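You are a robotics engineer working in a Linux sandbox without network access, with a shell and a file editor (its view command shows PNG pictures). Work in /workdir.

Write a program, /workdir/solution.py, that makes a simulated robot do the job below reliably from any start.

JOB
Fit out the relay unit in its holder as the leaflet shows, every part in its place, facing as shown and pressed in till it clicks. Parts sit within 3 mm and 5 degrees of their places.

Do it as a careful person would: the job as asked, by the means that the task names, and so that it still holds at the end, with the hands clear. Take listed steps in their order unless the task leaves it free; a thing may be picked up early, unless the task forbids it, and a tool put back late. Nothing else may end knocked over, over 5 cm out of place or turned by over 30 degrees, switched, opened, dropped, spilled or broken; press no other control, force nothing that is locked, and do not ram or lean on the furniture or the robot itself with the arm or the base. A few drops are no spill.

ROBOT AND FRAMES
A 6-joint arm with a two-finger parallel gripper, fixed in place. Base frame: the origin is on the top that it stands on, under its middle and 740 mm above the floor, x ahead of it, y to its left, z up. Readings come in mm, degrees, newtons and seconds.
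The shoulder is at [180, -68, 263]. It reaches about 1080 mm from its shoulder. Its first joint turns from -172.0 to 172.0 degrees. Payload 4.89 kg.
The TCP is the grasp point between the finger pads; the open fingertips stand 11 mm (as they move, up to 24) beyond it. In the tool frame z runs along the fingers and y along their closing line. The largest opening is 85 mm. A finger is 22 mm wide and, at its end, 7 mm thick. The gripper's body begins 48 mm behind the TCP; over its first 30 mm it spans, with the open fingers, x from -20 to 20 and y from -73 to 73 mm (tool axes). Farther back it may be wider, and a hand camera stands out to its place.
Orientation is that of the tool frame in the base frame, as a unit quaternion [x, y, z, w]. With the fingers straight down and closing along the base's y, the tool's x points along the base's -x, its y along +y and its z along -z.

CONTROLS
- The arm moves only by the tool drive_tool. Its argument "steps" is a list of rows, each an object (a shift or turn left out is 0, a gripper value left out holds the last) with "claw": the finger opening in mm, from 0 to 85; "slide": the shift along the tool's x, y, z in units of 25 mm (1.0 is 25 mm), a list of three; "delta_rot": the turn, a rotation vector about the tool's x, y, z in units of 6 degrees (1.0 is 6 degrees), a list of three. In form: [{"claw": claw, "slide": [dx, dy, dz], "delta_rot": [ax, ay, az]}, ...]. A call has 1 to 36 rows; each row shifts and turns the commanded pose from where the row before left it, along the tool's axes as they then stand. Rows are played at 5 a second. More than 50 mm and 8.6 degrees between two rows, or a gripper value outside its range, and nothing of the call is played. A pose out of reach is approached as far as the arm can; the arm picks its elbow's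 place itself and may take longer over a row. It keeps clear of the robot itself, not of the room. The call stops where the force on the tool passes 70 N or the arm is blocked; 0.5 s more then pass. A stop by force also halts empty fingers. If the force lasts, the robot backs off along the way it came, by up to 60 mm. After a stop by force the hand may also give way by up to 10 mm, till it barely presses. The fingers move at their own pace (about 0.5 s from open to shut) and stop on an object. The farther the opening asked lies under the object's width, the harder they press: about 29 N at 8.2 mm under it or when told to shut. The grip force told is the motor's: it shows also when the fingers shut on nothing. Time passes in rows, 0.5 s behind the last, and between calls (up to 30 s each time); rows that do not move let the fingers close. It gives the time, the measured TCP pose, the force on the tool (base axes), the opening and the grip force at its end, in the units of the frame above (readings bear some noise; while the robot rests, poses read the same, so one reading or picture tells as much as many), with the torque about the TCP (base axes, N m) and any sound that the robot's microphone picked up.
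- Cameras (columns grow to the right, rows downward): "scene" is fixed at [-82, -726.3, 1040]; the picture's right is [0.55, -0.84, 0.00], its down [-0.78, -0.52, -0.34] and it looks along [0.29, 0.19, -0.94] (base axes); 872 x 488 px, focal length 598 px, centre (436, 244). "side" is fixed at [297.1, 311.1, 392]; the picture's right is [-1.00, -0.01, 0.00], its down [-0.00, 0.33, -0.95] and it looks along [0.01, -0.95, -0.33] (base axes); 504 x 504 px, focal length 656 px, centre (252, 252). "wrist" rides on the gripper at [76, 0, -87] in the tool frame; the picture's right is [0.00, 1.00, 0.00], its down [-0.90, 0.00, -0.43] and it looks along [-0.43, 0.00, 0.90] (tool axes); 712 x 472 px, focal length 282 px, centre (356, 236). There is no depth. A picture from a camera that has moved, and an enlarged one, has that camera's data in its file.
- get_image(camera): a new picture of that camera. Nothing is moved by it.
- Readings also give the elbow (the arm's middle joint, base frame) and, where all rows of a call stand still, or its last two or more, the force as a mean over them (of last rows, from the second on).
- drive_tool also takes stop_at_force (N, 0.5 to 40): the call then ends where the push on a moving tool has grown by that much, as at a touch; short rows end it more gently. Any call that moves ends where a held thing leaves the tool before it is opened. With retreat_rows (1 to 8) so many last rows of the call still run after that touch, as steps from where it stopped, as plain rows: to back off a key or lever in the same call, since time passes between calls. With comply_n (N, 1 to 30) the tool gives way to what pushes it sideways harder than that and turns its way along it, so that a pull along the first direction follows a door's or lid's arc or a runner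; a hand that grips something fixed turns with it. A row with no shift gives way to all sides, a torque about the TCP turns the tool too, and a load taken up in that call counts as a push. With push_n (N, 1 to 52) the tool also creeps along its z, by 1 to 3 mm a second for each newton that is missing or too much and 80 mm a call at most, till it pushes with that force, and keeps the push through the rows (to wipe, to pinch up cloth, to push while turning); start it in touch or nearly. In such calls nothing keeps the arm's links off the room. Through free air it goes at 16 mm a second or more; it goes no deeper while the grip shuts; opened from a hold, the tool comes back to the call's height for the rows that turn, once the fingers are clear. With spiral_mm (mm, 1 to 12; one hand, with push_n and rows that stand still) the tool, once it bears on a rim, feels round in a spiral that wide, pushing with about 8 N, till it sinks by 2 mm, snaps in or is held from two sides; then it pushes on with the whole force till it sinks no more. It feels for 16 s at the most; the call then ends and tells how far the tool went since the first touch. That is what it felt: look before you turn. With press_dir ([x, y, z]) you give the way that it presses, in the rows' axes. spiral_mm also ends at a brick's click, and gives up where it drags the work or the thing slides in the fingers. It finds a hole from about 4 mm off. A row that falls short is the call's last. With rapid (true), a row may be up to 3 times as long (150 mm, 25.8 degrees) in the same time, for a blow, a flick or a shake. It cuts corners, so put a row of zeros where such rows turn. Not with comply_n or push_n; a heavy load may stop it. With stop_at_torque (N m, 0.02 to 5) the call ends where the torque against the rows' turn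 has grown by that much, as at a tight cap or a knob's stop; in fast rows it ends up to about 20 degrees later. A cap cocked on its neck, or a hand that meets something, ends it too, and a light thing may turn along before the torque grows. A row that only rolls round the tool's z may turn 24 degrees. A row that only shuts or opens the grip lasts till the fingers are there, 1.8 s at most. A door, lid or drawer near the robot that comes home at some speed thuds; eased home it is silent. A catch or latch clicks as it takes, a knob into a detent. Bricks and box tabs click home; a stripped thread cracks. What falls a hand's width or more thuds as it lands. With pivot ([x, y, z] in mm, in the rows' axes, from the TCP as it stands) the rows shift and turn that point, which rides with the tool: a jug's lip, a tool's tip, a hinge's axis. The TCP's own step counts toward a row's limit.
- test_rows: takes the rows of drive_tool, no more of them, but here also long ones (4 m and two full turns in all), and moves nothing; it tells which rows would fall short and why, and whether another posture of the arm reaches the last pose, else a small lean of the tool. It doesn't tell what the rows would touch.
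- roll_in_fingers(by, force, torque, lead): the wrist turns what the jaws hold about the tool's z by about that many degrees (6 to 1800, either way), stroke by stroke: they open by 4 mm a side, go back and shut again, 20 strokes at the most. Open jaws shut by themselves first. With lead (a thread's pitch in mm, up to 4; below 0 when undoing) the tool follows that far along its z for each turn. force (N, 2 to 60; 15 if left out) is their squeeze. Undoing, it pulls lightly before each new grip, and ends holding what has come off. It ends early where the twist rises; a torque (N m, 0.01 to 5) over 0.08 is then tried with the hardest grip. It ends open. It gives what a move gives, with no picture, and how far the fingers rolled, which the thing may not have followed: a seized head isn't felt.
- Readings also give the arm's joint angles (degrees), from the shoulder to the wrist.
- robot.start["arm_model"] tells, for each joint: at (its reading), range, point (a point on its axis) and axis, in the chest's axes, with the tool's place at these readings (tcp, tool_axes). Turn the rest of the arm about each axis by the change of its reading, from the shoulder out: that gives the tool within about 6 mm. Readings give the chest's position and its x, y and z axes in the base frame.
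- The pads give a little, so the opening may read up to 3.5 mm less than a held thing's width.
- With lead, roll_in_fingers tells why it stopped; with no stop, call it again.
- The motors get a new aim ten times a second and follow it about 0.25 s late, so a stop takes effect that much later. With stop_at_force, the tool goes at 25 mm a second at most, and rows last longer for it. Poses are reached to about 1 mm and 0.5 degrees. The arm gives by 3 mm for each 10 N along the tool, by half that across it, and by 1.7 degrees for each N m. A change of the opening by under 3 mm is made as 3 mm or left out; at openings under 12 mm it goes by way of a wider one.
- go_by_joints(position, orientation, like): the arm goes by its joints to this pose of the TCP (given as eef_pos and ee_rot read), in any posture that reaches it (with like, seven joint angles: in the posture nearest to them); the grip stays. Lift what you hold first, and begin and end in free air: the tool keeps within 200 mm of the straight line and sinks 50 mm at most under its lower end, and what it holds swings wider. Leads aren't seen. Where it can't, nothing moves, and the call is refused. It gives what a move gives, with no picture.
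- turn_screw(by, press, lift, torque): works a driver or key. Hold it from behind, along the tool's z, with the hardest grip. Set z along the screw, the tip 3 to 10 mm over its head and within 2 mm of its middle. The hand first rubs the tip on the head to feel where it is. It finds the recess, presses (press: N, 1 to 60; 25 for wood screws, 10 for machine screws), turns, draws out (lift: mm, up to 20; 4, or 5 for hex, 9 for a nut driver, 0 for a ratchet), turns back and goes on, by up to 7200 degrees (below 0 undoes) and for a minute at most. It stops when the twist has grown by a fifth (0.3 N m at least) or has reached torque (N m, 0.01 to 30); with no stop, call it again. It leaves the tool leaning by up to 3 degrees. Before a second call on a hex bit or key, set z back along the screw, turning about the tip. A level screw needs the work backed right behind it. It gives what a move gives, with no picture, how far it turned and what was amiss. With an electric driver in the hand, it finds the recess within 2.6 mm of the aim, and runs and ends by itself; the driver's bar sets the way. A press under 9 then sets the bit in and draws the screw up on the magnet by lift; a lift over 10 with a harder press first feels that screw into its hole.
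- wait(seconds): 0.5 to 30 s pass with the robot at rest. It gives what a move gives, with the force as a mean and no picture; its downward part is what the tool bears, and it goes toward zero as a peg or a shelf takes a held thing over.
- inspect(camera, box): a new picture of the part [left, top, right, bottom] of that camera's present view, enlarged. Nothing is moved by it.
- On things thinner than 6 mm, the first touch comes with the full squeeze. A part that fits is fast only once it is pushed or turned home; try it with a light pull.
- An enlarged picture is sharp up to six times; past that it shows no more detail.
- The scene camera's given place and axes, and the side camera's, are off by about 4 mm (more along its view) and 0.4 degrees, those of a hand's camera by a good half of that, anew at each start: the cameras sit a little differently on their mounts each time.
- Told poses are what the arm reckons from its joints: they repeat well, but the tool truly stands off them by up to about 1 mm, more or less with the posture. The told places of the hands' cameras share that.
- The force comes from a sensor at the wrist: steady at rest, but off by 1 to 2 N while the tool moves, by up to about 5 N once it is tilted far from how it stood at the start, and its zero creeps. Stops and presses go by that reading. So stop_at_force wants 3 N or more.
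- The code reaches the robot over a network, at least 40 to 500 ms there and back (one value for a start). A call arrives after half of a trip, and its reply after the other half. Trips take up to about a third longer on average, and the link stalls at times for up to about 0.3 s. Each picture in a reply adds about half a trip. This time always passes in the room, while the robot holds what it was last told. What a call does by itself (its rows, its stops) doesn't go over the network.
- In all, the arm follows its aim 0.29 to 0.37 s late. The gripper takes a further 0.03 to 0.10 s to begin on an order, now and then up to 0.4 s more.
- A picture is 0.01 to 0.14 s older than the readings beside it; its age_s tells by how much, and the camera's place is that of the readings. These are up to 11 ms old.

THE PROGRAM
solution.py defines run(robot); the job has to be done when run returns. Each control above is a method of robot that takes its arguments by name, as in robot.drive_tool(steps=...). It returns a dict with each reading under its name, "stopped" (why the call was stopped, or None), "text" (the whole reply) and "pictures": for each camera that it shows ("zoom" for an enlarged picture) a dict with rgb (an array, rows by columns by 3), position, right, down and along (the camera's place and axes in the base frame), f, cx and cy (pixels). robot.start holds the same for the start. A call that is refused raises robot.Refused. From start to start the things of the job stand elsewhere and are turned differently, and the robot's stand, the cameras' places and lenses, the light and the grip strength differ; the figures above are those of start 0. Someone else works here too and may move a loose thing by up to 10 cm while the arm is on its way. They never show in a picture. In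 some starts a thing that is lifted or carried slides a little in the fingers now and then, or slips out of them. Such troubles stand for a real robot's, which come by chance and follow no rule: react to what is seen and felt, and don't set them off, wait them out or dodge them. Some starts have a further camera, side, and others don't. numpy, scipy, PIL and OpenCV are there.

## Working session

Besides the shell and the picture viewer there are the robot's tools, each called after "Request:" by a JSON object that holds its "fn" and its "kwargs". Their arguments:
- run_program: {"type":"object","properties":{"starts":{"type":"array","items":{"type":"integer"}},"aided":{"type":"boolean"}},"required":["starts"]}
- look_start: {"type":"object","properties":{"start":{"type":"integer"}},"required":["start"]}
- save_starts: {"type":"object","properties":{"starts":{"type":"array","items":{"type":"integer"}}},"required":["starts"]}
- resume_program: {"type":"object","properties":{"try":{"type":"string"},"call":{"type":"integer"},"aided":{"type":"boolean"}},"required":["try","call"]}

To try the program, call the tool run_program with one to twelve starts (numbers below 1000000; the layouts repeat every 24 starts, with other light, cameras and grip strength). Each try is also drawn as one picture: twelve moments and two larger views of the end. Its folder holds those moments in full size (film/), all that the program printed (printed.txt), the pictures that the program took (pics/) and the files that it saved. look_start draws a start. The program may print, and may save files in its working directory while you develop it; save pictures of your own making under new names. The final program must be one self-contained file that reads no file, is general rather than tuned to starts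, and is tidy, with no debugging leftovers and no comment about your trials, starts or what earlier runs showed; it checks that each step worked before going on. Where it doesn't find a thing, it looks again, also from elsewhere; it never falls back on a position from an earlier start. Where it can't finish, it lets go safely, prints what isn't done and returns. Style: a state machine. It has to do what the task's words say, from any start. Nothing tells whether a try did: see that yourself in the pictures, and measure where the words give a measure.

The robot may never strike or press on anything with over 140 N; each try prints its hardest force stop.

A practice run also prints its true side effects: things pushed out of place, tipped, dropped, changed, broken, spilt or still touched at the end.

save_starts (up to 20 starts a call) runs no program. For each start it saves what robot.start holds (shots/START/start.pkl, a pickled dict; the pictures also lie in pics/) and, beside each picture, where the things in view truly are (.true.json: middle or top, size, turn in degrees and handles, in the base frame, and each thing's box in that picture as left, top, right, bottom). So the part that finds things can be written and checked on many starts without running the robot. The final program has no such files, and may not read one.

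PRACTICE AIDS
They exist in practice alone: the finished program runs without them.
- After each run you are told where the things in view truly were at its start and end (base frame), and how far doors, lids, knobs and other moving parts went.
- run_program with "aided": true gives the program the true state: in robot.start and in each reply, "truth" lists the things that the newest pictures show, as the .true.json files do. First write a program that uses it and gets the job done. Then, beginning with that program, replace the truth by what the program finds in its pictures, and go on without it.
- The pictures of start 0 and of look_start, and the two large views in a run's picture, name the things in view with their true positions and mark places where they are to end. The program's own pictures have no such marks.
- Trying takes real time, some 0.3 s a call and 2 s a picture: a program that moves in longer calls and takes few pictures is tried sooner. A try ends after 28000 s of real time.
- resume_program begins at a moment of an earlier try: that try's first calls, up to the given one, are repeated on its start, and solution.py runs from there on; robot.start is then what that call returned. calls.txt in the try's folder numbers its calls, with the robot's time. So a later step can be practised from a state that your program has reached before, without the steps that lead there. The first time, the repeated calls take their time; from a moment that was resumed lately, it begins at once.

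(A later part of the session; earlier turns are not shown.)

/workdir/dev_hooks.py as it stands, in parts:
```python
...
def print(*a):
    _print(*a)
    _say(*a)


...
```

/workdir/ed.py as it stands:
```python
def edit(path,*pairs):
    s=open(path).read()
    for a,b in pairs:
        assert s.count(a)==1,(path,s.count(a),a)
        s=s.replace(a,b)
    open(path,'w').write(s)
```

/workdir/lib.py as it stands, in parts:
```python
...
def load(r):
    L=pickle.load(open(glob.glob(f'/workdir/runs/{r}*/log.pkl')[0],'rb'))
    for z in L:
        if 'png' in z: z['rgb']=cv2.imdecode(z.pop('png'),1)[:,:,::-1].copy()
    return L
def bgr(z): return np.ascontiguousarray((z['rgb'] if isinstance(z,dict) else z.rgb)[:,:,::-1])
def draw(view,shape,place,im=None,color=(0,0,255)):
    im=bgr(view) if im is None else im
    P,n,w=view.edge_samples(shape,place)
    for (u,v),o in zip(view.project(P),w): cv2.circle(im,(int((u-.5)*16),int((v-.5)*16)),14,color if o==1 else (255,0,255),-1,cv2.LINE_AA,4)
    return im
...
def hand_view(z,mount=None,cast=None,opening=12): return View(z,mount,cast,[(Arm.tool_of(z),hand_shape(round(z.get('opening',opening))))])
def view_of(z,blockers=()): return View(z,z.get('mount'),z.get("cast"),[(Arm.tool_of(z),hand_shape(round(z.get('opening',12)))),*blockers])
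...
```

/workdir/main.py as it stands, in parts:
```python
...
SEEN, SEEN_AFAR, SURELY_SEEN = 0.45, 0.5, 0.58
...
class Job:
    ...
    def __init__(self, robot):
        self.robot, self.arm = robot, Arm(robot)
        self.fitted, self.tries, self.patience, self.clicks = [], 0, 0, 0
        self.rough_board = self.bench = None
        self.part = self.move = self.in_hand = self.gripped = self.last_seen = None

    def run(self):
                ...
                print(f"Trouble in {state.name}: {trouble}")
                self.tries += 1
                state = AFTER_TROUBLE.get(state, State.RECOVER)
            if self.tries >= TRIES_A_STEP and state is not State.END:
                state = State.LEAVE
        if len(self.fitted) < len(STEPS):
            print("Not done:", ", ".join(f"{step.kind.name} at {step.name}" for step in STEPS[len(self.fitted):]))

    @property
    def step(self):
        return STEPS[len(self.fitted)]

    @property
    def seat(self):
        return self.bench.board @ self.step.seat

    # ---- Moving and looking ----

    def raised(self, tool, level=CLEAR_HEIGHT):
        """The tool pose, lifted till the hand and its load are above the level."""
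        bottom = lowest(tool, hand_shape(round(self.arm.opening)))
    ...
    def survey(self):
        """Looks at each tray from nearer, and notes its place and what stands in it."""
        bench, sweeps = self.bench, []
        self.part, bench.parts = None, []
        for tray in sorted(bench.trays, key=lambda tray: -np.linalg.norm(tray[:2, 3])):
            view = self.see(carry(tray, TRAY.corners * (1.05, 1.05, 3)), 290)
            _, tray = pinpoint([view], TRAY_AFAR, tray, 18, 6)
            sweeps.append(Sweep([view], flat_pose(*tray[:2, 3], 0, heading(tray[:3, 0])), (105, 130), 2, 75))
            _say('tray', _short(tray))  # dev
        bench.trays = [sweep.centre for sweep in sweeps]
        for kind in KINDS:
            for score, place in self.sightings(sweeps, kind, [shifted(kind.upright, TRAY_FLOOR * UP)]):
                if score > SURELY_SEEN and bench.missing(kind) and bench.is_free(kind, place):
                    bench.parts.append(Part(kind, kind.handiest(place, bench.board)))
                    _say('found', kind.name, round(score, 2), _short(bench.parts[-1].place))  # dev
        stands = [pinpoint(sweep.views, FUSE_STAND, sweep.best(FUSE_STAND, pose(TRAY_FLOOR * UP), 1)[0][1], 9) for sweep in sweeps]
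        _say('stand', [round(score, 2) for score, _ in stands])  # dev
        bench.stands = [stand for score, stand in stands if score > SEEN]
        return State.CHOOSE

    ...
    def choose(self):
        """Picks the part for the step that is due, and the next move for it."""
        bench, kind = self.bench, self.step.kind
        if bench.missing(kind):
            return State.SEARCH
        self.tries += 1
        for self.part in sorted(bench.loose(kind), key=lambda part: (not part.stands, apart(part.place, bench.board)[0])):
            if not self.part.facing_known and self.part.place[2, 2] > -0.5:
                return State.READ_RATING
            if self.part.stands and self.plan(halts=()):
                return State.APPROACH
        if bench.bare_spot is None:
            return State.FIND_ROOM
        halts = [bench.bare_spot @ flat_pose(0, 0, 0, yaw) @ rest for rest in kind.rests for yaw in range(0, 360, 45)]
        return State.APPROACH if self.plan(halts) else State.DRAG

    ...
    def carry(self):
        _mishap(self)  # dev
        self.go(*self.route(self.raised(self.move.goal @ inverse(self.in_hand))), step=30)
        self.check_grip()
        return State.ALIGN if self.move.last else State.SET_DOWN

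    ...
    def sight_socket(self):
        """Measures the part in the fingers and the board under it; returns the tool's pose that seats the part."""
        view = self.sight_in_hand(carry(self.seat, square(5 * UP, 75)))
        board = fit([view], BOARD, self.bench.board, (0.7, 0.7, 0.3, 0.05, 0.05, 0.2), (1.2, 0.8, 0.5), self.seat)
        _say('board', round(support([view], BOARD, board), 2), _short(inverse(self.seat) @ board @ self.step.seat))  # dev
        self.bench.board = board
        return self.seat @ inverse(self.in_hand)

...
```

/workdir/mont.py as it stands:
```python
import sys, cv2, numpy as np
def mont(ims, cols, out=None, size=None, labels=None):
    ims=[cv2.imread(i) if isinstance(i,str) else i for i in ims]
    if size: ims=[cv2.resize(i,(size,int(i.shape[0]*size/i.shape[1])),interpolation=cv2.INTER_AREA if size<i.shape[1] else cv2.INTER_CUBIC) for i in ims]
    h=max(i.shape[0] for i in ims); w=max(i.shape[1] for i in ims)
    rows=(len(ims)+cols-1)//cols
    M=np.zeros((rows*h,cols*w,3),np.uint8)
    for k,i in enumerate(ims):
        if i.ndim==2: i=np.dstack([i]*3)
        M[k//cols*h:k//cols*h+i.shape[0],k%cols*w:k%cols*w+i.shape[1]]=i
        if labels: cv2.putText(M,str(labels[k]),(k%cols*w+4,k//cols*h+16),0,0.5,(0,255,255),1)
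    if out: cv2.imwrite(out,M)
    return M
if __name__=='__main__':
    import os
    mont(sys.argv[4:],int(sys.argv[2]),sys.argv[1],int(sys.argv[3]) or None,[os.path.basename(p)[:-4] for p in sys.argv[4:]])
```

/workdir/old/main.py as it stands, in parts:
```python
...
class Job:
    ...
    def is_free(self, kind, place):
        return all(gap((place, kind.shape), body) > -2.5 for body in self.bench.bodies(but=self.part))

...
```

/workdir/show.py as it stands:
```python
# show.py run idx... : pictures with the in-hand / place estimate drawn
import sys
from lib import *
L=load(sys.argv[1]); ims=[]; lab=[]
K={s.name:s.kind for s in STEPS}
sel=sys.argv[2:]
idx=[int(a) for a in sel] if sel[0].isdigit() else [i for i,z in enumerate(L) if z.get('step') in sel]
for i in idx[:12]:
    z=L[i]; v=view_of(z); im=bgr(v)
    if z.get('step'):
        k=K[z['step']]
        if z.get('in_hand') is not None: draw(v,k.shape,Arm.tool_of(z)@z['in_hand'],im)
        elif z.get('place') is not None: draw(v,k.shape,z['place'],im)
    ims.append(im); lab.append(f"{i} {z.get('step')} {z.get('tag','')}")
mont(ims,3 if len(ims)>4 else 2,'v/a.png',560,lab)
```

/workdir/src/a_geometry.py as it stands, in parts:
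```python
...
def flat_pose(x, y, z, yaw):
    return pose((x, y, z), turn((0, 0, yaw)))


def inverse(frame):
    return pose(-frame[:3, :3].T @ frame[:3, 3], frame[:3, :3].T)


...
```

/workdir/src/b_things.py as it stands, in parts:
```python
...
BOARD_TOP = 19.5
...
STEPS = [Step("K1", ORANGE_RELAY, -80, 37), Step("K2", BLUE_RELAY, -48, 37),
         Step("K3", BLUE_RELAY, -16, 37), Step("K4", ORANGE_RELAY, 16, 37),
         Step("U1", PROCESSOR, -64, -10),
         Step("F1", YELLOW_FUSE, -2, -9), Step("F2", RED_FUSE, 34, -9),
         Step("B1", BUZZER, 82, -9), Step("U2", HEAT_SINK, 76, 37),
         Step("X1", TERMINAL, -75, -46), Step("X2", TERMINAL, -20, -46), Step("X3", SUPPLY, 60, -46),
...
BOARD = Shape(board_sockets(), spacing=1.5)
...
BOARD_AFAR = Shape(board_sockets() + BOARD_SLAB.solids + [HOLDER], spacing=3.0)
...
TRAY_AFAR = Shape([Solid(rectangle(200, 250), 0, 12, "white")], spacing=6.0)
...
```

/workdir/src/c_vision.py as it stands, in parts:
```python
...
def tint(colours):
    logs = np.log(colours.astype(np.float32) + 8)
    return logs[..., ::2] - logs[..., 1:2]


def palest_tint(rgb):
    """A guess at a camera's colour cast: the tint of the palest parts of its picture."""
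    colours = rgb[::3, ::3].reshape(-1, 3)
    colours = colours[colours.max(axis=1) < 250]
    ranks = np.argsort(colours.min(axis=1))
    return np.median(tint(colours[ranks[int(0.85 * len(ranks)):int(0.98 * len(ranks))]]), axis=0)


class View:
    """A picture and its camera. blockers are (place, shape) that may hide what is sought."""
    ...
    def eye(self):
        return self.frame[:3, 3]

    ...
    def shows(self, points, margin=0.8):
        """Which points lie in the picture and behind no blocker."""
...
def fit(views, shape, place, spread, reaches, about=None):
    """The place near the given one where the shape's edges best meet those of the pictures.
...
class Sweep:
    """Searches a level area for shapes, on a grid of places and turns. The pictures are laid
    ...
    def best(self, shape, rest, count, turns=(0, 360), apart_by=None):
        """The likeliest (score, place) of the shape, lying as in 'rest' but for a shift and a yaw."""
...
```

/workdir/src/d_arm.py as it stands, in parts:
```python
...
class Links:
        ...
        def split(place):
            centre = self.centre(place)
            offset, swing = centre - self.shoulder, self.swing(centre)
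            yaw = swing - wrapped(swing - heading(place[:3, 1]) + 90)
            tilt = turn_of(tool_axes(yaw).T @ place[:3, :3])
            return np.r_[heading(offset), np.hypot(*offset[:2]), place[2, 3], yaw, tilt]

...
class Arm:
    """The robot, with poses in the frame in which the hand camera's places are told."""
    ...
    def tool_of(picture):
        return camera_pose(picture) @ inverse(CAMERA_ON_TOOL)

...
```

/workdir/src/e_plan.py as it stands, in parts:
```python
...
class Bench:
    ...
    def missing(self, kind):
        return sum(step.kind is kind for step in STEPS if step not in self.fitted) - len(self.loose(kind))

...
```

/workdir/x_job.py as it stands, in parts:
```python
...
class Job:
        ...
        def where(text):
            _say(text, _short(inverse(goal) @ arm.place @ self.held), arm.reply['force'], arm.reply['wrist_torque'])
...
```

View /workdir/v/a.png

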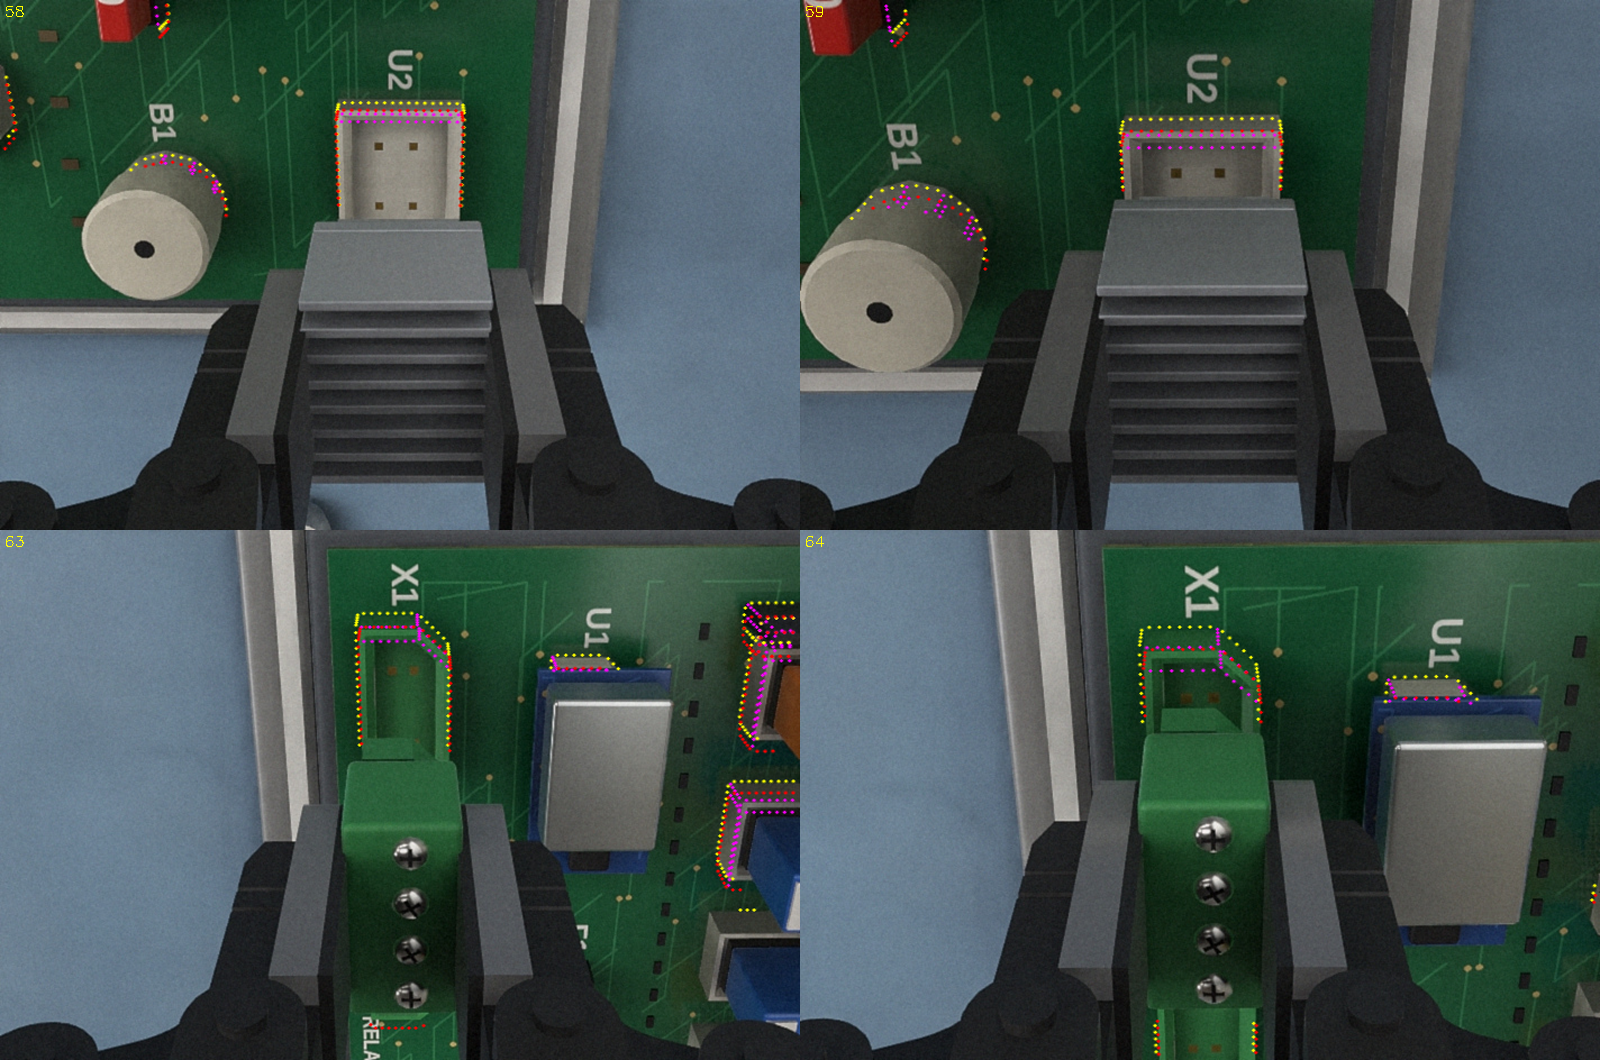

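View /workdir/v/b.png

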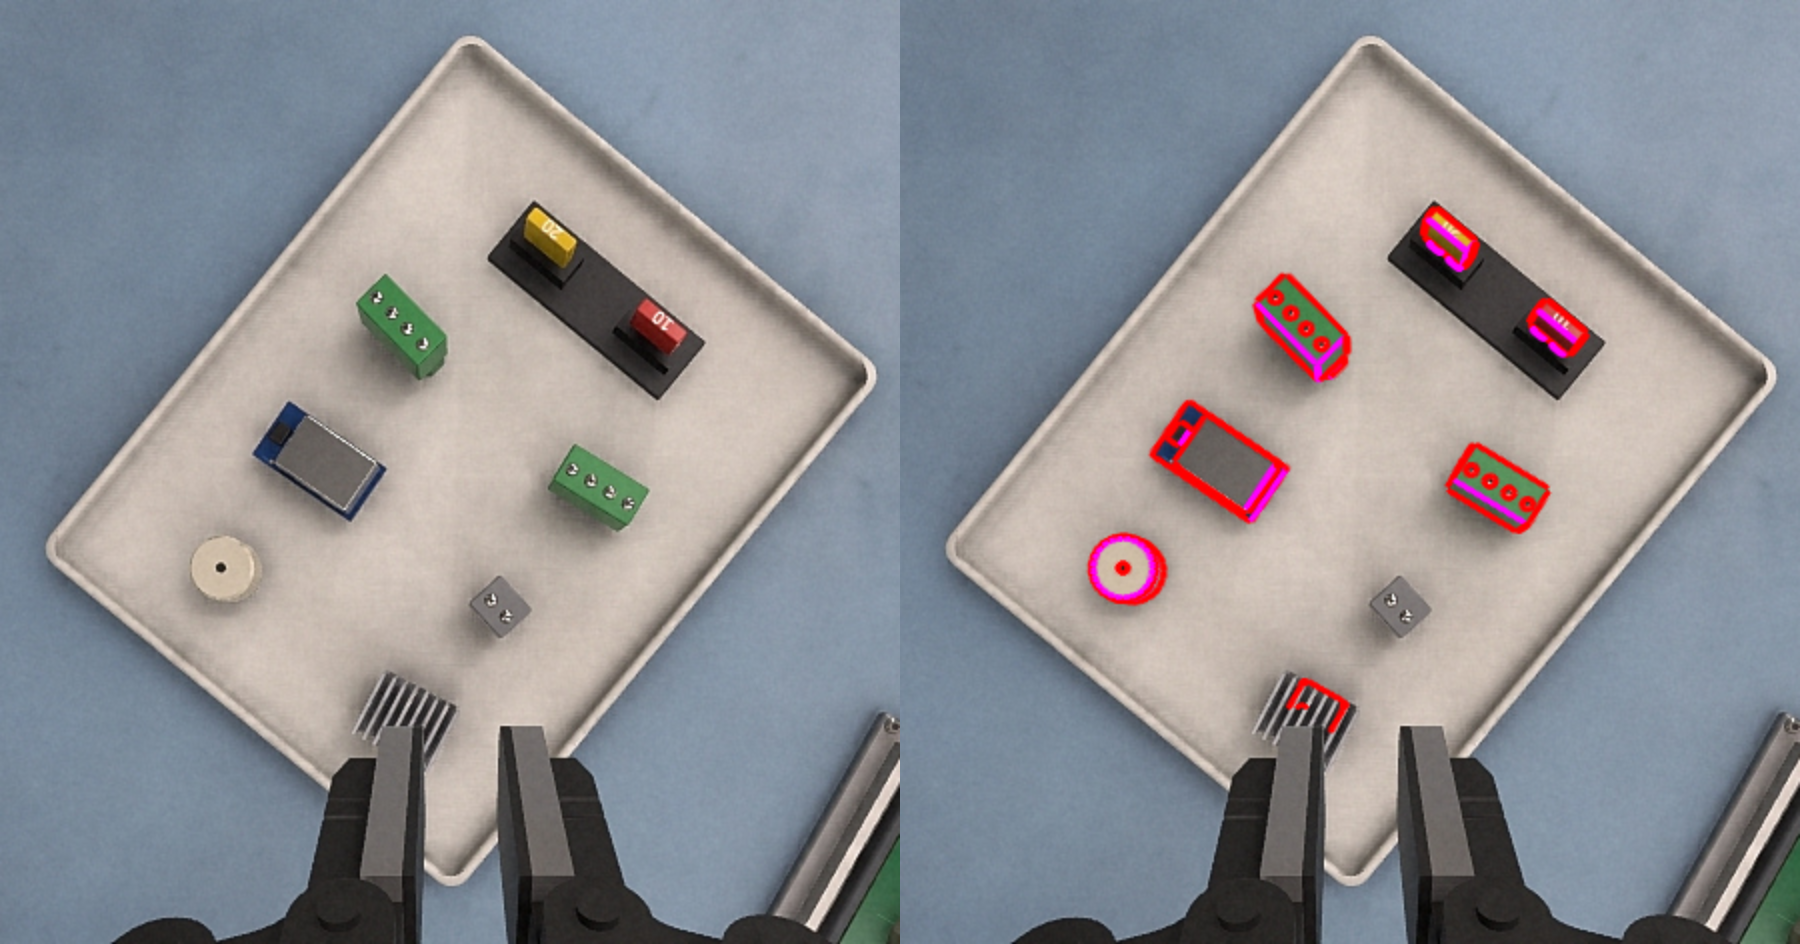

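```bash
cd /workdir && cat > t41.py <<'E'
import sys
from lib import *
K={s.name:s for s in STEPS}
def bodies(z):
    return [(z['board']@K[n].seat,K[n].kind.shape) for n in z['bench']['fitted']]+[(Arm.tool_of(z)@z['in_hand'],K[z['step']].kind.shape)]
orig=View.edge_samples
def equal(self,shape,place):
    p,n,w=orig(self,shape,place); return p,n,np.ones_like(w)
def rim(self,shape,place):
    p,n,w=orig(self,shape,place); z=carry(inverse(place),p)[:,2]; return p,n,np.where(z<BOARD_TOP+0.3,0.3,1.0)
res={}
for r in sorted(glob.glob('runs/031_*')+glob.glob('runs/024_*')):
    r=r.split('/')[1]
    L=load(r+'/../'+r); 
    c=[z for z in L if 'bench' in z and z['bench']['parts']]
    if not c: continue
    b0=c[0]['board']; out={k:[] for k in ('run','anch','equal','rim')}
    for i,z in enumerate(L[:-1]):
        if z.get('in_hand') is None or 'board' not in L[i+1]: continue
        seat=b0@K[z['step']].seat
        if np.linalg.norm((Arm.tool_of(z)@z['in_hand']-seat)[:2,3])>8: continue
        v=view_of(z,bodies(z))
        def off(b): return (inverse(seat)@b@K[z['step']].seat)[:3,3]
        out['run'].append(off(L[i+1]['board']))
        for k,f in (('anch',orig),('equal',equal),('rim',rim)):
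            View.edge_samples=f
            out[k].append(off(fit([v],BOARD,b0,(0.7,0.7,0.3,0.05,0.05,0.2),(1.2,0.8,0.5),seat)))
        View.edge_samples=orig
    res[r]=out
    print(r,'faint %.2f'%v.faint,*[f"| {k} mean {np.mean(o,0)[:2]} sd {np.std(o,0)[:2]} max {np.abs(o).max(0)[:2]}" for k,o in out.items() if k!='run'],np.abs(out['run']).max(0)[:2],flush=True)
pickle.dump(res,open('t41.pkl','wb'))
E
time python3 t41.py | sed 's/  */ /g; s/\[ /[/g; s/ \]/]/g'
```

```text
024_start25 faint 0.33 | anch mean [0.51 -0.02] sd [0.31 0.22] max [0.88 0.46] | equal mean [0.47 -0.01] sd [0.35 0.22] max [0.85 0.46] | rim mean [0.47 -0.01] sd [0.36 0.22] max [0.84 0.46] [0.9 0.44]
024_start32 faint 0.51 | anch mean [0.33 0.02] sd [0.28 0.34] max [0.82 0.74] | equal mean [0.35 0.03] sd [0.28 0.34] max [0.84 0.75] | rim mean [0.35 0.04] sd [0.27 0.34] max [0.83 0.75] [0.85 0.74]
024_start33 faint 0.40 | anch mean [0.37 -0.17] sd [0.3 0.14] max [0.73 0.43] | equal mean [0.38 -0.16] sd [0.29 0.15] max [0.74 0.42] | rim mean [0.38 -0.15] sd [0.29 0.14] max [0.74 0.42] [0.74 0.43]
024_start34 faint 0.47 | anch mean [0.51 0.19] sd [0.22 0.2] max [0.89 0.69] | equal mean [0.51 0.2] sd [0.22 0.2] max [0.88 0.7] | rim mean [0.51 0.21] sd [0.22 0.2] max [0.88 0.72] [0.92 0.84]
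024_start35 faint 0.36 | anch mean [0.26 0.44] sd [0.27 0.37] max [0.67 0.96] | equal mean [0.26 0.45] sd [0.27 0.37] max [0.65 0.96] | rim mean [0.26 0.45] sd [0.27 0.37] max [0.64 0.96] [0.67 0.96]
024_start36 faint 0.49 | anch mean [0.15 0.23] sd [0.37 0.21] max [0.69 0.71] | equal mean [0.1 0.24] sd [0.38 0.21] max [0.68 0.74] | rim mean [0.11 0.24] sd [0.38 0.2] max [0.68 0.65] [0.75 0.67]
024_start37 faint 0.31 | anch mean [0.19 0.01] sd [0.32 0.22] max [0.67 0.44] | equal mean [0.2 0.02] sd [0.3 0.22] max [0.69 0.44] | rim mean [0.2 0.03] sd [0.31 0.21] max [0.72 0.44] [0.67 0.45]
024_start38 faint 0.45 | anch mean [0.34 0.58] sd [0.27 0.3] max [0.87 1.17] | equal mean [0.36 0.59] sd [0.29 0.31] max [0.9 1.18] | rim mean [0.37 0.6] sd [0.29 0.3] max [0.94 1.18] [0.9 1.19]
024_start39 faint 0.24 | anch mean [0.48 -0.12] sd [0.22 0.36] max [0.89 0.63] | equal mean [0.48 -0.1] sd [0.2 0.37] max [0.91 0.62] | rim mean [0.46 -0.1] sd [0.26 0.37] max [0.91 0.63] [0.9 0.66]
024_start41 faint 0.47 | anch mean [0.42 -0.4] sd [0.3 0.23] max [0.8 0.77] | equal mean [0.45 -0.39] sd [0.27 0.23] max [0.79 0.77] | rim mean [0.45 -0.38] sd [0.27 0.24] max [0.8 0.76] [0.81 0.78]
024_start42 faint 0.34 | anch mean [0.61 -0.36] sd [0.2 0.31] max [0.88 0.76] | equal mean [0.62 -0.34] sd [0.19 0.32] max [0.88 0.75] | rim mean [0.62 -0.29] sd [0.19 0.37] max [0.88 0.73] [0.89 0.75]
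031_start101 faint 0.55 | anch mean [0.46 -0.4] sd [0.23 0.16] max [0.96 0.7] | equal mean [0.47 -0.39] sd [0.22 0.16] max [0.96 0.69] | rim mean [0.48 -0.32] sd [0.22 0.22] max [0.96 0.58] [0.96 0.72]
031_start126 faint 0.27 | anch mean [0.35 0.18] sd [0.25 0.34] max [0.69 0.97] | equal mean [0.36 0.19] sd [0.24 0.34] max [0.68 0.99] | rim mean [0.33 0.2] sd [0.26 0.34] max [0.71 1.01] [0.7 1.]
031_start139 faint 0.55 | anch mean [0.21 0.16] sd [0.51 0.32] max [0.95 0.7] | equal mean [0.21 0.17] sd [0.51 0.32] max [0.95 0.7] | rim mean [0.21 0.18] sd [0.47 0.32] max [0.94 0.7] [4.86 0.7]
031_start147 faint 0.33 | anch mean [0.55 -0.46] sd [0.27 0.31] max [0.83 1.08] | equal mean [0.56 -0.41] sd [0.29 0.32] max [0.83 1.07] | rim mean [0.56 -0.36] sd [0.3 0.36] max [0.82 1.05] [1.01 1.13]
031_start158 faint 0.50 | anch mean [0.21 -0.17] sd [0.28 0.2] max [0.72 0.76] | equal mean [0.2 -0.15] sd [0.26 0.22] max [0.72 0.75] | rim mean [0.19 -0.13] sd [0.27 0.19] max [0.77 0.55] [0.71 0.76]
031_start164 faint 0.30 | anch mean [0.33 0.23] sd [0.29 0.27] max [0.92 0.92] | equal mean [0.35 0.24] sd [0.28 0.27] max [0.92 0.92] | rim mean [0.34 0.25] sd [0.27 0.27] max [0.92 0.92] [0.92 0.9]
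031_start175 faint 0.30 | anch mean [0.38 0.49] sd [0.34 0.31] max [0.75 0.89] | equal mean [0.43 0.5] sd [0.28 0.31] max [0.74 0.89] | rim mean [0.42 0.51] sd [0.29 0.3] max [0.75 0.9] [0.76 0.89]
031_start180 faint 0.50 | anch mean [0.39 -0.2] sd [0.27 0.22] max [0.71 0.63] | equal mean [0.39 -0.19] sd [0.27 0.23] max [0.71 0.6] | rim mean [0.39 -0.18] sd [0.27 0.23] max [0.73 0.62] [0.81 0.64]
031_start183 faint 0.39 | anch mean [0.49 -0.22] sd [0.23 0.26] max [0.84 0.67] | equal mean [0.5 -0.22] sd [0.22 0.27] max [0.84 0.67] | rim mean [0.51 -0.21] sd [0.23 0.27] max [0.85 0.67] [0.83 0.67]
031_start186 faint 0.30 | anch mean [0.57 0.02] sd [0.27 0.17] max [1.01 0.32] | equal mean [0.53 0.02] sd [0.34 0.18] max [1.01 0.34] | rim mean [0.53 0.02] sd [0.35 0.18] max [1.04 0.36] [0.95 0.32]
031_start192 faint 0.45 | anch mean [0.11 -0.2] sd [0.36 0.29] max [0.81 0.62] | equal mean [0.11 -0.19] sd [0.36 0.29] max [0.81 0.62] | rim mean [0.11 -0.18] sd [0.36 0.29] max [0.81 0.62] [0.86 0.63]
031_start40 faint 0.47 | anch mean [0.08 0.31] sd [0.42 0.44] max [0.75 0.99] | equal mean [0.11 0.31] sd [0.4 0.44] max [0.76 1.] | rim mean [0.18 0.33] sd [0.39 0.44] max [0.75 1.01] [0.78 1.01]
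real	1m29.069s
user	1m28.883s
sys	0m0.269s
```

```bash
cd /workdir && python3 - <<'E'
from ed import edit
edit('main.py',
('''        self.part = self.move = self.in_hand = self.gripped = self.last_seen = None
''','''        self.part = self.seat = self.move = self.in_hand = self.gripped = self.last_seen = None
'''),
('''    @property
    def seat(self):
        return self.bench.board @ self.step.seat

''',''),
('''        bench, kind = self.bench, self.step.kind
        if bench.missing(kind):
''','''        bench, kind = self.bench, self.step.kind
        self.seat = bench.board @ self.step.seat
        if bench.missing(kind):
'''),
('''        self.bench.board = board
        return self.seat @ inverse(self.in_hand)''','''        self.seat = board @ self.step.seat
        return self.seat @ inverse(self.in_hand)'''),
('''                if score > SURELY_SEEN and bench.missing(kind) and bench.is_free(kind, place):
''','''                in_full_view = any(sweep.views[0].shows(carry(place, kind.shape.corners)).all() for sweep in sweeps)
                if score > SURELY_SEEN and in_full_view and bench.missing(kind) and bench.is_free(kind, place):
'''))
E
head -12 runs/031_start40/trace.txt | cut -c1-220; grep -h '^board.*trays' runs/031_*/trace.txt runs/024_*/trace.txt | cut -c1-70; python3 show.py 031_start40 2 5
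```

```text
>> FIND_UNIT K1
    [1] pic 0 scene f594 (3.0s)
    [2] pic 1 wrist f282 (2.1s)
afar 0.7782765626907349 [ 275.9  -558.08    0.     -0.     -0.    -91.97]
>> OVERVIEW K1
    [3] test_rows 2  tNone pNone FNone opNone/None every row is in reach (1.7s)
    [4] drive_tool 3  t5.7 p[404.6, -563.7, 345.8] F[-0.2, 0.5, 0.7] op12.4/0.1  (1.0s)
    [5] pic 2 wrist f282 (1.9s)
board 0.4667128920555115 trays (0.5237540006637573, 0.47067615389823914)
Trouble in OVERVIEW: the relay unit and both trays don't show
>> FIND_UNIT K1
    [6] pic 3 scene f594 (1.8s)
board 0.8203539848327637 trays (0.8716458678245544, 0.8061020970344543
board 0.8113166093826294 trays (0.8764563798904419, 0.8121582865715027
board 0.778315007686615 trays (0.712246298789978, 0.6040427088737488)
board 0.8253552317619324 trays (0.8409420847892761, 0.7886149883270264
board 0.8043058514595032 trays (0.8283835053443909, 0.5545697808265686
board 0.8496904969215393 trays (0.8594062328338623, 0.854422390460968)
board 0.7829657793045044 trays (0.8088240623474121, 0.7956921458244324
board 0.7866668105125427 trays (0.8557039499282837, 0.7828386425971985
board 0.8232272267341614 trays (0.8811954259872437, 0.8566262722015381
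board 0.8109679818153381 trays (0.870021402835846, 0.5653128027915955)
board 0.8015308976173401 trays (0.8639335632324219, 0.8396514058113098
board 0.4667128920555115 trays (0.5237540006637573, 0.4706761538982391
board 0.829723596572876 trays (0.8318151831626892, 0.6867939233779907)
board 0.8316527605056763 trays (0.8490303158760071, 0.6782097816467285
board 0.7134217023849487 trays (0.8832820057868958, 0.7754025459289551
board 0.8191215395927429 trays (0.8685319423675537, 0.6746975183486938
board 0.7884722352027893 trays (0.7755435705184937, 0.751513659954071)
board 0.8044785261154175 trays (0.8726514577865601, 0.8618109822273254
board 0.6971254348754883 trays (0.7925646305084229, 0.7330142855644226
board 0.6916276812553406 trays (0.7219692468643188, 0.673618733882904)
board 0.7537951469421387 trays (0.7588109374046326, 0.5790707468986511
board 0.7272563576698303 trays (0.7711347341537476, 0.7103897929191589
board 0.5221846699714661 trays (0.4605365991592407, 0.4334115087985992
board 0.5047797560691833 trays (0.47507092356681824, 0.447593629360199
board 0.5145180225372314 trays (0.5327754020690918, 0.4994811415672302
board 0.7816960215568542 trays (0.7795570492744446, 0.7033022046089172
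board 0.7888177633285522 trays (0.8153740763664246, 0.568792462348938)
```

View /workdir/v/a.png

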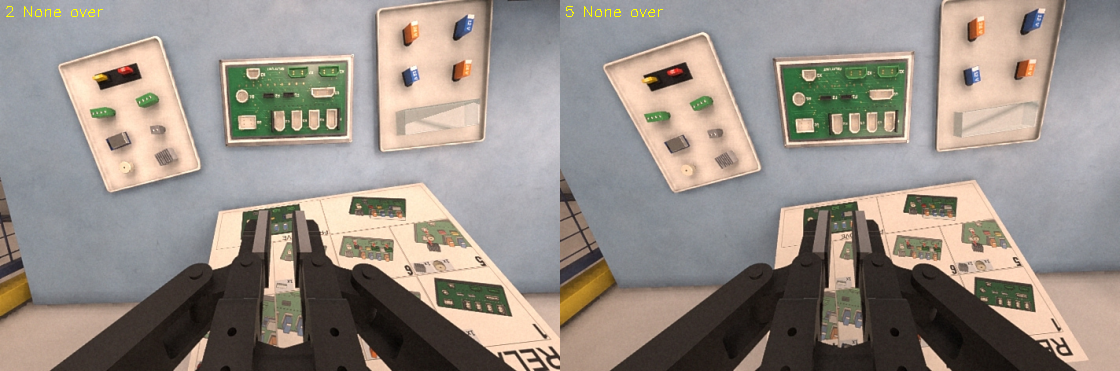

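```bash
cd /workdir && cat > t42.py <<'E'
from lib import *
import os
S=[]
for f in sorted(glob.glob('runs/0[23][0-9]_*/log.pkl')):
    r=f.split('/')[1]
    if int(r[:3])<23: continue
    L=pickle.load(open(f,'rb'))
    c=[z for z in L if 'bench' in z and z['bench']['parts']]
    if not c: continue
    for z in L:
        if z.get('tag')=='over':
            z['rgb']=cv2.imdecode(z.pop('png'),1)[:,:,::-1].copy()
            S.append((r,z,c[0]['bench'],c[0]['cast']))
pickle.dump(S,open('overs.pkl','wb')); print(len(S))
def est(rgb,clip,lo,hi):
    colours = rgb[::3, ::3].reshape(-1, 3)
    colours = colours[colours.max(axis=1) < clip]
    ranks = np.argsort(colours.min(axis=1))
    return np.median(tint(colours[ranks[int(lo * len(ranks)):int(hi * len(ranks))]]), axis=0)
for r,z,b,cast in S:
    print(r,cast,'clipped %.2f'%(z['rgb'].max(axis=2)>=250).mean(),*[est(z['rgb'],*a)-cast for a in ((250,.85,.98),(256,.85,.98),(250,.95,1),(256,.9,1))])
E
python3 t42.py | sed 's/  */ /g; s/\[ /[/g; s/ \]/]/g'
```

```text
34
023_start24 [0.02 -0.06] clipped 0.00 [0.01 -0.] [0.01 -0.] [0.01 -0.01] [0.01 -0.01]
023_start26 [-0.01 -0.06] clipped 0.00 [0. -0.] [0. -0.] [0.01 -0.01] [0.01 -0.01]
023_start27 [-0.05 -0.02] clipped 0.00 [0.01 -0.01] [0.01 -0.01] [0.02 -0.01] [0.02 -0.01]
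023_start28 [0.04 -0.07] clipped 0.00 [0. -0.] [0. -0.] [0.01 0.] [0.01 -0.]
023_start29 [-0.02 -0.04] clipped 0.00 [0.01 0.] [0.01 0.] [0.01 -0.01] [0.01 -0.01]
023_start30 [0.04 -0.05] clipped 0.01 [0.01 -0.] [0.01 -0.] [0.01 -0.] [0.01 -0.]
023_start31 [-0.01 -0.02] clipped 0.00 [0.01 -0.01] [0.01 -0.01] [0.01 -0.01] [0.01 -0.01]
024_start25 [-0.02 -0.03] clipped 0.00 [0.01 -0.01] [0.01 -0.01] [0.02 -0.01] [0.02 -0.01]
024_start32 [0.01 -0.08] clipped 0.00 [0.01 -0.01] [0.01 -0.01] [0.01 -0.01] [0.01 -0.01]
024_start33 [-0.01 -0.01] clipped 0.00 [0.01 -0.01] [0.01 -0.01] [0.01 -0.02] [0.01 -0.02]
024_start34 [-0.03 -0.01] clipped 0.00 [0.01 -0.01] [0.01 -0.01] [0.01 -0.02] [0.01 -0.01]
024_start35 [0.02 -0.03] clipped 0.00 [0.01 -0.] [0.01 -0.] [0. -0.] [0.01 -0.]
024_start36 [0.05 -0.08] clipped 0.00 [0. -0.] [0. -0.] [0.01 -0.01] [0.01 -0.01]
024_start37 [0.02 -0.08] clipped 0.00 [0.01 -0.01] [0.01 -0.01] [0.01 -0.01] [0.01 -0.01]
024_start38 [-0.04 0.] clipped 0.00 [0.01 -0.01] [0.01 -0.01] [0.02 -0.01] [0.02 -0.01]
024_start39 [-0.06 0.02] clipped 0.00 [0.01 -0.01] [0.01 -0.01] [0.01 -0.01] [0.01 -0.01]
024_start41 [-0.05 -0.02] clipped 0.00 [0.01 -0.01] [0.01 -0.01] [0.02 -0.01] [0.02 -0.01]
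024_start42 [-0.03 0.01] clipped 0.00 [0.01 -0.01] [0.01 -0.01] [0.01 -0.01] [0.01 -0.01]
030_start128 [0. -0.01] clipped 0.00 [0. -0.01] [0. -0.01] [0. -0.01] [0.01 -0.01]
030_start149 [0. -0.05] clipped 0.00 [0.01 -0.01] [0.01 -0.01] [0.02 -0.01] [0.01 -0.01]
030_start190 [-0.08 0.02] clipped 0.00 [0.01 -0.] [0.01 -0.] [0.02 -0.02] [0.01 -0.01]
031_start101 [0.04 -0.06] clipped 0.00 [0.01 -0.01] [0.01 -0.01] [0.01 -0.01] [0.01 -0.01]
031_start126 [0.02 -0.07] clipped 0.00 [0.01 -0.] [0.01 -0.] [0.01 -0.01] [0.01 -0.01]
031_start139 [0. -0.03] clipped 0.00 [0.02 -0.01] [0.02 -0.01] [0.02 -0.] [0.02 -0.01]
031_start147 [-0.03 -0.01] clipped 0.00 [0.01 -0.] [0.01 -0.01] [0.02 -0.01] [0.02 -0.01]
031_start158 [0.05 -0.05] clipped 0.00 [0.01 -0.01] [0.01 -0.01] [0.01 -0.01] [0.01 -0.01]
031_start164 [0.06 -0.09] clipped 0.05 [-0. 0.] [0. -0.01] [0.01 -0.] [0. -0.01]
031_start175 [0.03 0.] clipped 0.00 [0.01 -0.02] [0.01 -0.02] [0.02 -0.02] [0.02 -0.02]
031_start180 [0.03 -0.08] clipped 0.00 [0.01 -0.01] [0.01 -0.01] [0.01 -0.01] [0.01 -0.01]
031_start183 [-0. -0.04] clipped 0.05 [-0. 0.] [0. -0.01] [0.01 -0.] [0. -0.01]
031_start186 [0.01 -0.08] clipped 0.00 [0.01 -0.01] [0.01 -0.01] [0.01 -0.01] [0.01 -0.01]
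031_start192 [0.04 -0.14] clipped 0.00 [0. -0.] [0. -0.] [0. -0.01] [0. -0.01]
031_start40 [0.15 -0.12] clipped 0.11 [-0.13 0.14] [-0.04 -0.] [-0.13 0.14] [-0.05 -0.]
031_start40 [0.15 -0.12] clipped 0.05 [-0.02 0.01] [-0. 0.] [-0.02 0.01] [-0.01 0.]
```

```bash
cd /workdir && cat t38.py | head -40; ls shots | wc -l
```

```text
from lib import *
import sys
for d in sorted(glob.glob('runs/02[34]*')):
    L=load(d[5:]); z=L[2]; v=hand_view(z); board=[z for z in L if z.get('board') is not None]
    board=board[0]['board'] if board else flat_pose(273,-550,0,-90)
    score,board=Sweep([v], board, (80, 80), 3, 140).best(BOARD_AFAR, np.eye(4), 1)[0]
    T=Sweep([v], board, (450, 250), 6, 170).best(TRAY_AFAR, np.eye(4), 3, (-90, 90))
    print(d[9:],round(score,2),[round(s,2) for s,_ in T],v.cast,colour_cast(v,[t for _,t in T[:2]]))
124
```

```bash
cd /workdir && cat t37.py | head -40
```

```text
from t35 import *
rows=[]
for s in S:
    st=pickle.load(open(f'shots/{s}/start.pkl','rb')); o=true_board(s); board=flat_pose(*o['centre'][:2],0,o['yaw'])
    links=Links(st); place=Arm.tool_of(st['pictures']['wrist'])
    above = viewpoint(carry(board, (0, 50, 0)), heading(board[:3, 1]), 15, 450)
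    swing = links.swing(above[:3, 3]) - links.swing(place[:3, 3])
    high = shifted(place, UP * max(0.0, 320 - place[2, 3]))
    def ext(poses):
        P=np.concatenate([carry(inverse(board)@p,hand_shape(85).corners) for p in poses]); return P[:,1].max()
    r=[s,*carry(inverse(board),place[:3,3]),ext([place]),swing]
    for share in (0,0.35,0.75):
        mid=links.swung(high,share*swing); r.append(ext(links.path(place,mid)+links.path(mid,above)))
    r.append(len(links.path(high,above)))
    rows.append(r)
R=np.array(rows); print(R.min(0).round(),R.max(0).round(),sep='\n')
print(R[np.argsort(-R[:,8])[:8]].round()); print(R[np.argsort(-np.abs(R[:,5]))[:8]].round()); print(R[np.argsort(R[:,3])[:4]].round())
```

```bash
cd /workdir && sed -n 1,14p t35.py | cut -c1-220
```

```text
from lib import *
import sys
from multiprocessing import Pool
cv2.setNumThreads(1)
S=sorted(int(d.split('/')[1]) for d in glob.glob('shots/*'))
def true_board(s):
    for t in sum([glob.glob(f'shots/{k}/pics/*.true.json') for k in S if k%24==s%24],[]):
        j=json.load(open(t)); j=j if isinstance(j,list) else j['things']
        for o in j:
            if o['name']=='relay unit': return o
def white(view,lo=85,hi=98):
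    px=view.rgb[::3,::3].reshape(-1,3); m=px.min(axis=1); ok=px.max(axis=1)<250
    a,b=np.percentile(m[ok],[lo,hi]); sel=ok&(m>=a)&(m<=b)
    return np.median(view.tints(px[sel])[0],axis=0)
```

```bash
cd /workdir && cat > t43.py <<'E'
from lib import *
from multiprocessing import Pool
cv2.setNumThreads(1)
S=sorted(int(d.split('/')[1]) for d in glob.glob('shots/*'))
def true_board(s):
    for t in sum([glob.glob(f'shots/{k}/pics/*.true.json') for k in S if k%24==s%24],[]):
        j=json.load(open(t)); j=j if isinstance(j,list) else j['things']
        for o in j:
            if o['name']=='relay unit': return o
def est(rgb,clip,lo,hi,green=256):
    colours = rgb[::3, ::3].reshape(-1, 3)
    colours = colours[(colours.max(axis=1) < clip)&(colours[:,1]<green)]
    ranks = np.argsort(colours.min(axis=1))
    return np.median(tint(colours[ranks[int(lo * len(ranks)):int(hi * len(ranks))]]), axis=0)
def one(s):
    st=pickle.load(open(f'shots/{s}/start.pkl','rb')); o=true_board(s); board=flat_pose(*o['centre'][:2],0,o['yaw']); out=[]
    for cam in ('scene','wrist'):
        z=st['pictures'][cam]; row=[(z['rgb'].max(axis=2)>=250).mean()]
        casts=[est(z['rgb'],250,.85,.98),est(z['rgb'],256,.85,.98),est(z['rgb'],256,.85,.98,250)]
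        if np.abs(casts[0]-casts[1]).max()>0.02:
            for c in casts:
                v=View(z,cast=c) if cam=='scene' else hand_view(z,cast=c,opening=85)
                row.append(Sweep([v],board,(30,30),6,140).best(BOARD_AFAR,np.eye(4),1)[0][0])
            out.append((s,cam,np.round(row,2),*casts))
    return out
if __name__=='__main__':
    for o in Pool(2).imap(one,S):
        for r in o: print(*r)
E
python3 t43.py
```

```text
40 wrist [0.07 0.55 0.54 0.54] [ 0.09 -0.07] [ 0.15 -0.12] [ 0.15 -0.12]
```

```bash
cd /workdir && python3 - <<'E'
from ed import edit
edit('src/c_vision.py',('''    colours = colours[colours.max(axis=1) < 250]
''',''))
E
cat > t44.py <<'E'
from lib import *
S=pickle.load(open('overs.pkl','rb')); ims=[];lab=[]
for r,z,b,cast in S:
    v=hand_view(z)
    score,board=Sweep([v], b['board'], (80, 80), 3, 140).best(BOARD_AFAR, np.eye(4), 1)[0]
    T=Sweep([v], board, (450, 250), 6, 170).best(TRAY_AFAR, np.eye(4), 3, (-90, 90))
    err=[min(np.linalg.norm((t-u)[:2,3]) for u in b['trays']) for _,t in T]
    print(r,round(score,2),np.round([s for s,_ in T],2),np.round(err), [carry(inverse(b['board']),t[:3,3])[:2].round() for t in b['trays']])
    if T[1][0]<0.62:
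        im=bgr(v)
        for _,t in T[:2]: draw(v,TRAY_AFAR,t,im)
        ims.append(im); lab.append(r)
mont(ims[:6],3,'v/a.png',560,lab)
E
python3 t44.py | sed 's/array//g; s/  */ /g'
```

```text
023_start24 0.8 [0.86 0.82 0.39] [ 2. 2. 82.] [([-281., 6.]), ([271., 12.])]
023_start26 0.77 [0.86 0.81 0.4 ] [ 1. 1. 81.] [([298., 27.]), ([-260., 4.])]
023_start27 0.79 [0.82 0.72 0.35] [ 1. 6. 86.] [([-294., 13.]), ([306., -30.])]
023_start28 0.82 [0.64 0.62 0.37] [ 5. 4. 84.] [([-265., -34.]), ([287., -70.])]
023_start29 0.78 [0.88 0.83 0.37] [ 3. 2. 82.] [([313., -3.]), ([-269., -4.])]
023_start30 0.84 [0.88 0.74 0.41] [ 8. 1. 91.] [([301., 17.]), ([-269., -27.])]
023_start31 0.8 [0.81 0.81 0.41] [ 2. 1. 78.] [([283., 25.]), ([-275., -5.])]
024_start25 0.8 [0.9 0.7 0.36] [ 7. 11. 79.] [([271., 25.]), ([-304., -38.])]
024_start32 0.77 [0.91 0.75 0.39] [ 6. 9. 79.] [([281., -48.]), ([-252., -26.])]
024_start33 0.77 [0.88 0.69 0.38] [ 5. 6. 76.] [([313., 16.]), ([-273., -38.])]
024_start34 0.77 [0.8 0.78 0.39] [ 1. 9. 79.] [([304., -47.]), ([-267., -13.])]
024_start35 0.78 [0.86 0.81 0.4 ] [ 3. 5. 80.] [([276., 29.]), ([-255., 4.])]
024_start36 0.79 [0.8 0.79 0.41] [ 8. 2. 86.] [([314., -32.]), ([-288., -25.])]
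024_start37 0.79 [0.74 0.66 0.39] [ 5. 4. 80.] [([273., -56.]), ([-298., -37.])]
024_start38 0.75 [0.81 0.6 0.4 ] [ 4. 2. 77.] [([311., -80.]), ([-315., -1.])]
024_start39 0.76 [0.86 0.86 0.42] [ 2. 5. 74.] [([268., -5.]), ([-267., 2.])]
024_start41 0.78 [0.88 0.84 0.42] [ 1. 7. 75.] [([276., -17.]), ([-312., 8.])]
024_start42 0.78 [0.87 0.58 0.41] [ 3. 2. 76.] [([ 281., -107.]), ([-266., -20.])]
030_start128 0.76 [0.84 0.72 0.4 ] [ 3. 1. 81.] [([281., -45.]), ([-252., -23.])]
030_start149 0.81 [0.87 0.82 0.39] [ 7. 2. 81.] [([312., -2.]), ([-278., -7.])]
030_start190 0.8 [0.87 0.8 0.38] [ 9. 8. 87.] [([296., 25.]), ([-260., -16.])]
031_start101 0.79 [0.86 0.81 0.38] [ 5. 4. 78.] [([311., -4.]), ([-277., -9.])]
031_start126 0.8 [0.88 0.79 0.42] [ 3. 11. 76.] [([297., 20.]), ([-277., -35.])]
031_start139 0.78 [0.71 0.6 0.36] [11. 3. 81.] [([307., -75.]), ([-300., -23.])]
031_start147 0.8 [0.83 0.78 0.37] [ 2. 8. 86.] [([311., -35.]), ([-298., 9.])]
031_start158 0.8 [0.83 0.54 0.39] [ 4. 2. 79.] [([310., -78.]), ([-315., -2.])]
031_start164 0.8 [0.86 0.84 0.4 ] [ 6. 4. 84.] [([309., -51.]), ([-283., 19.])]
031_start175 0.77 [0.8 0.79 0.39] [ 6. 4. 81.] [([286., 24.]), ([-280., -7.])]
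031_start180 0.79 [0.8 0.75 0.4 ] [ 3. 10. 83.] [([311., -30.]), ([-289., -26.])]
031_start183 0.81 [0.9 0.86 0.44] [ 3. 8. 82.] [([268., -5.]), ([-267., 4.])]
031_start186 0.78 [0.86 0.56 0.45] [ 3. 5. 82.] [([ 281., -107.]), ([-266., -20.])]
031_start192 0.78 [0.86 0.83 0.38] [ 4. 3. 80.] [([280., 8.]), ([-280., 6.])]
031_start40 0.81 [0.79 0.79 0.43] [ 6. 11. 68.] [([299., 21.]), ([-269., -31.])]
031_start40 0.82 [0.84 0.68 0.37] [ 6. 5. 74.] [([299., 21.]), ([-269., -31.])]
```

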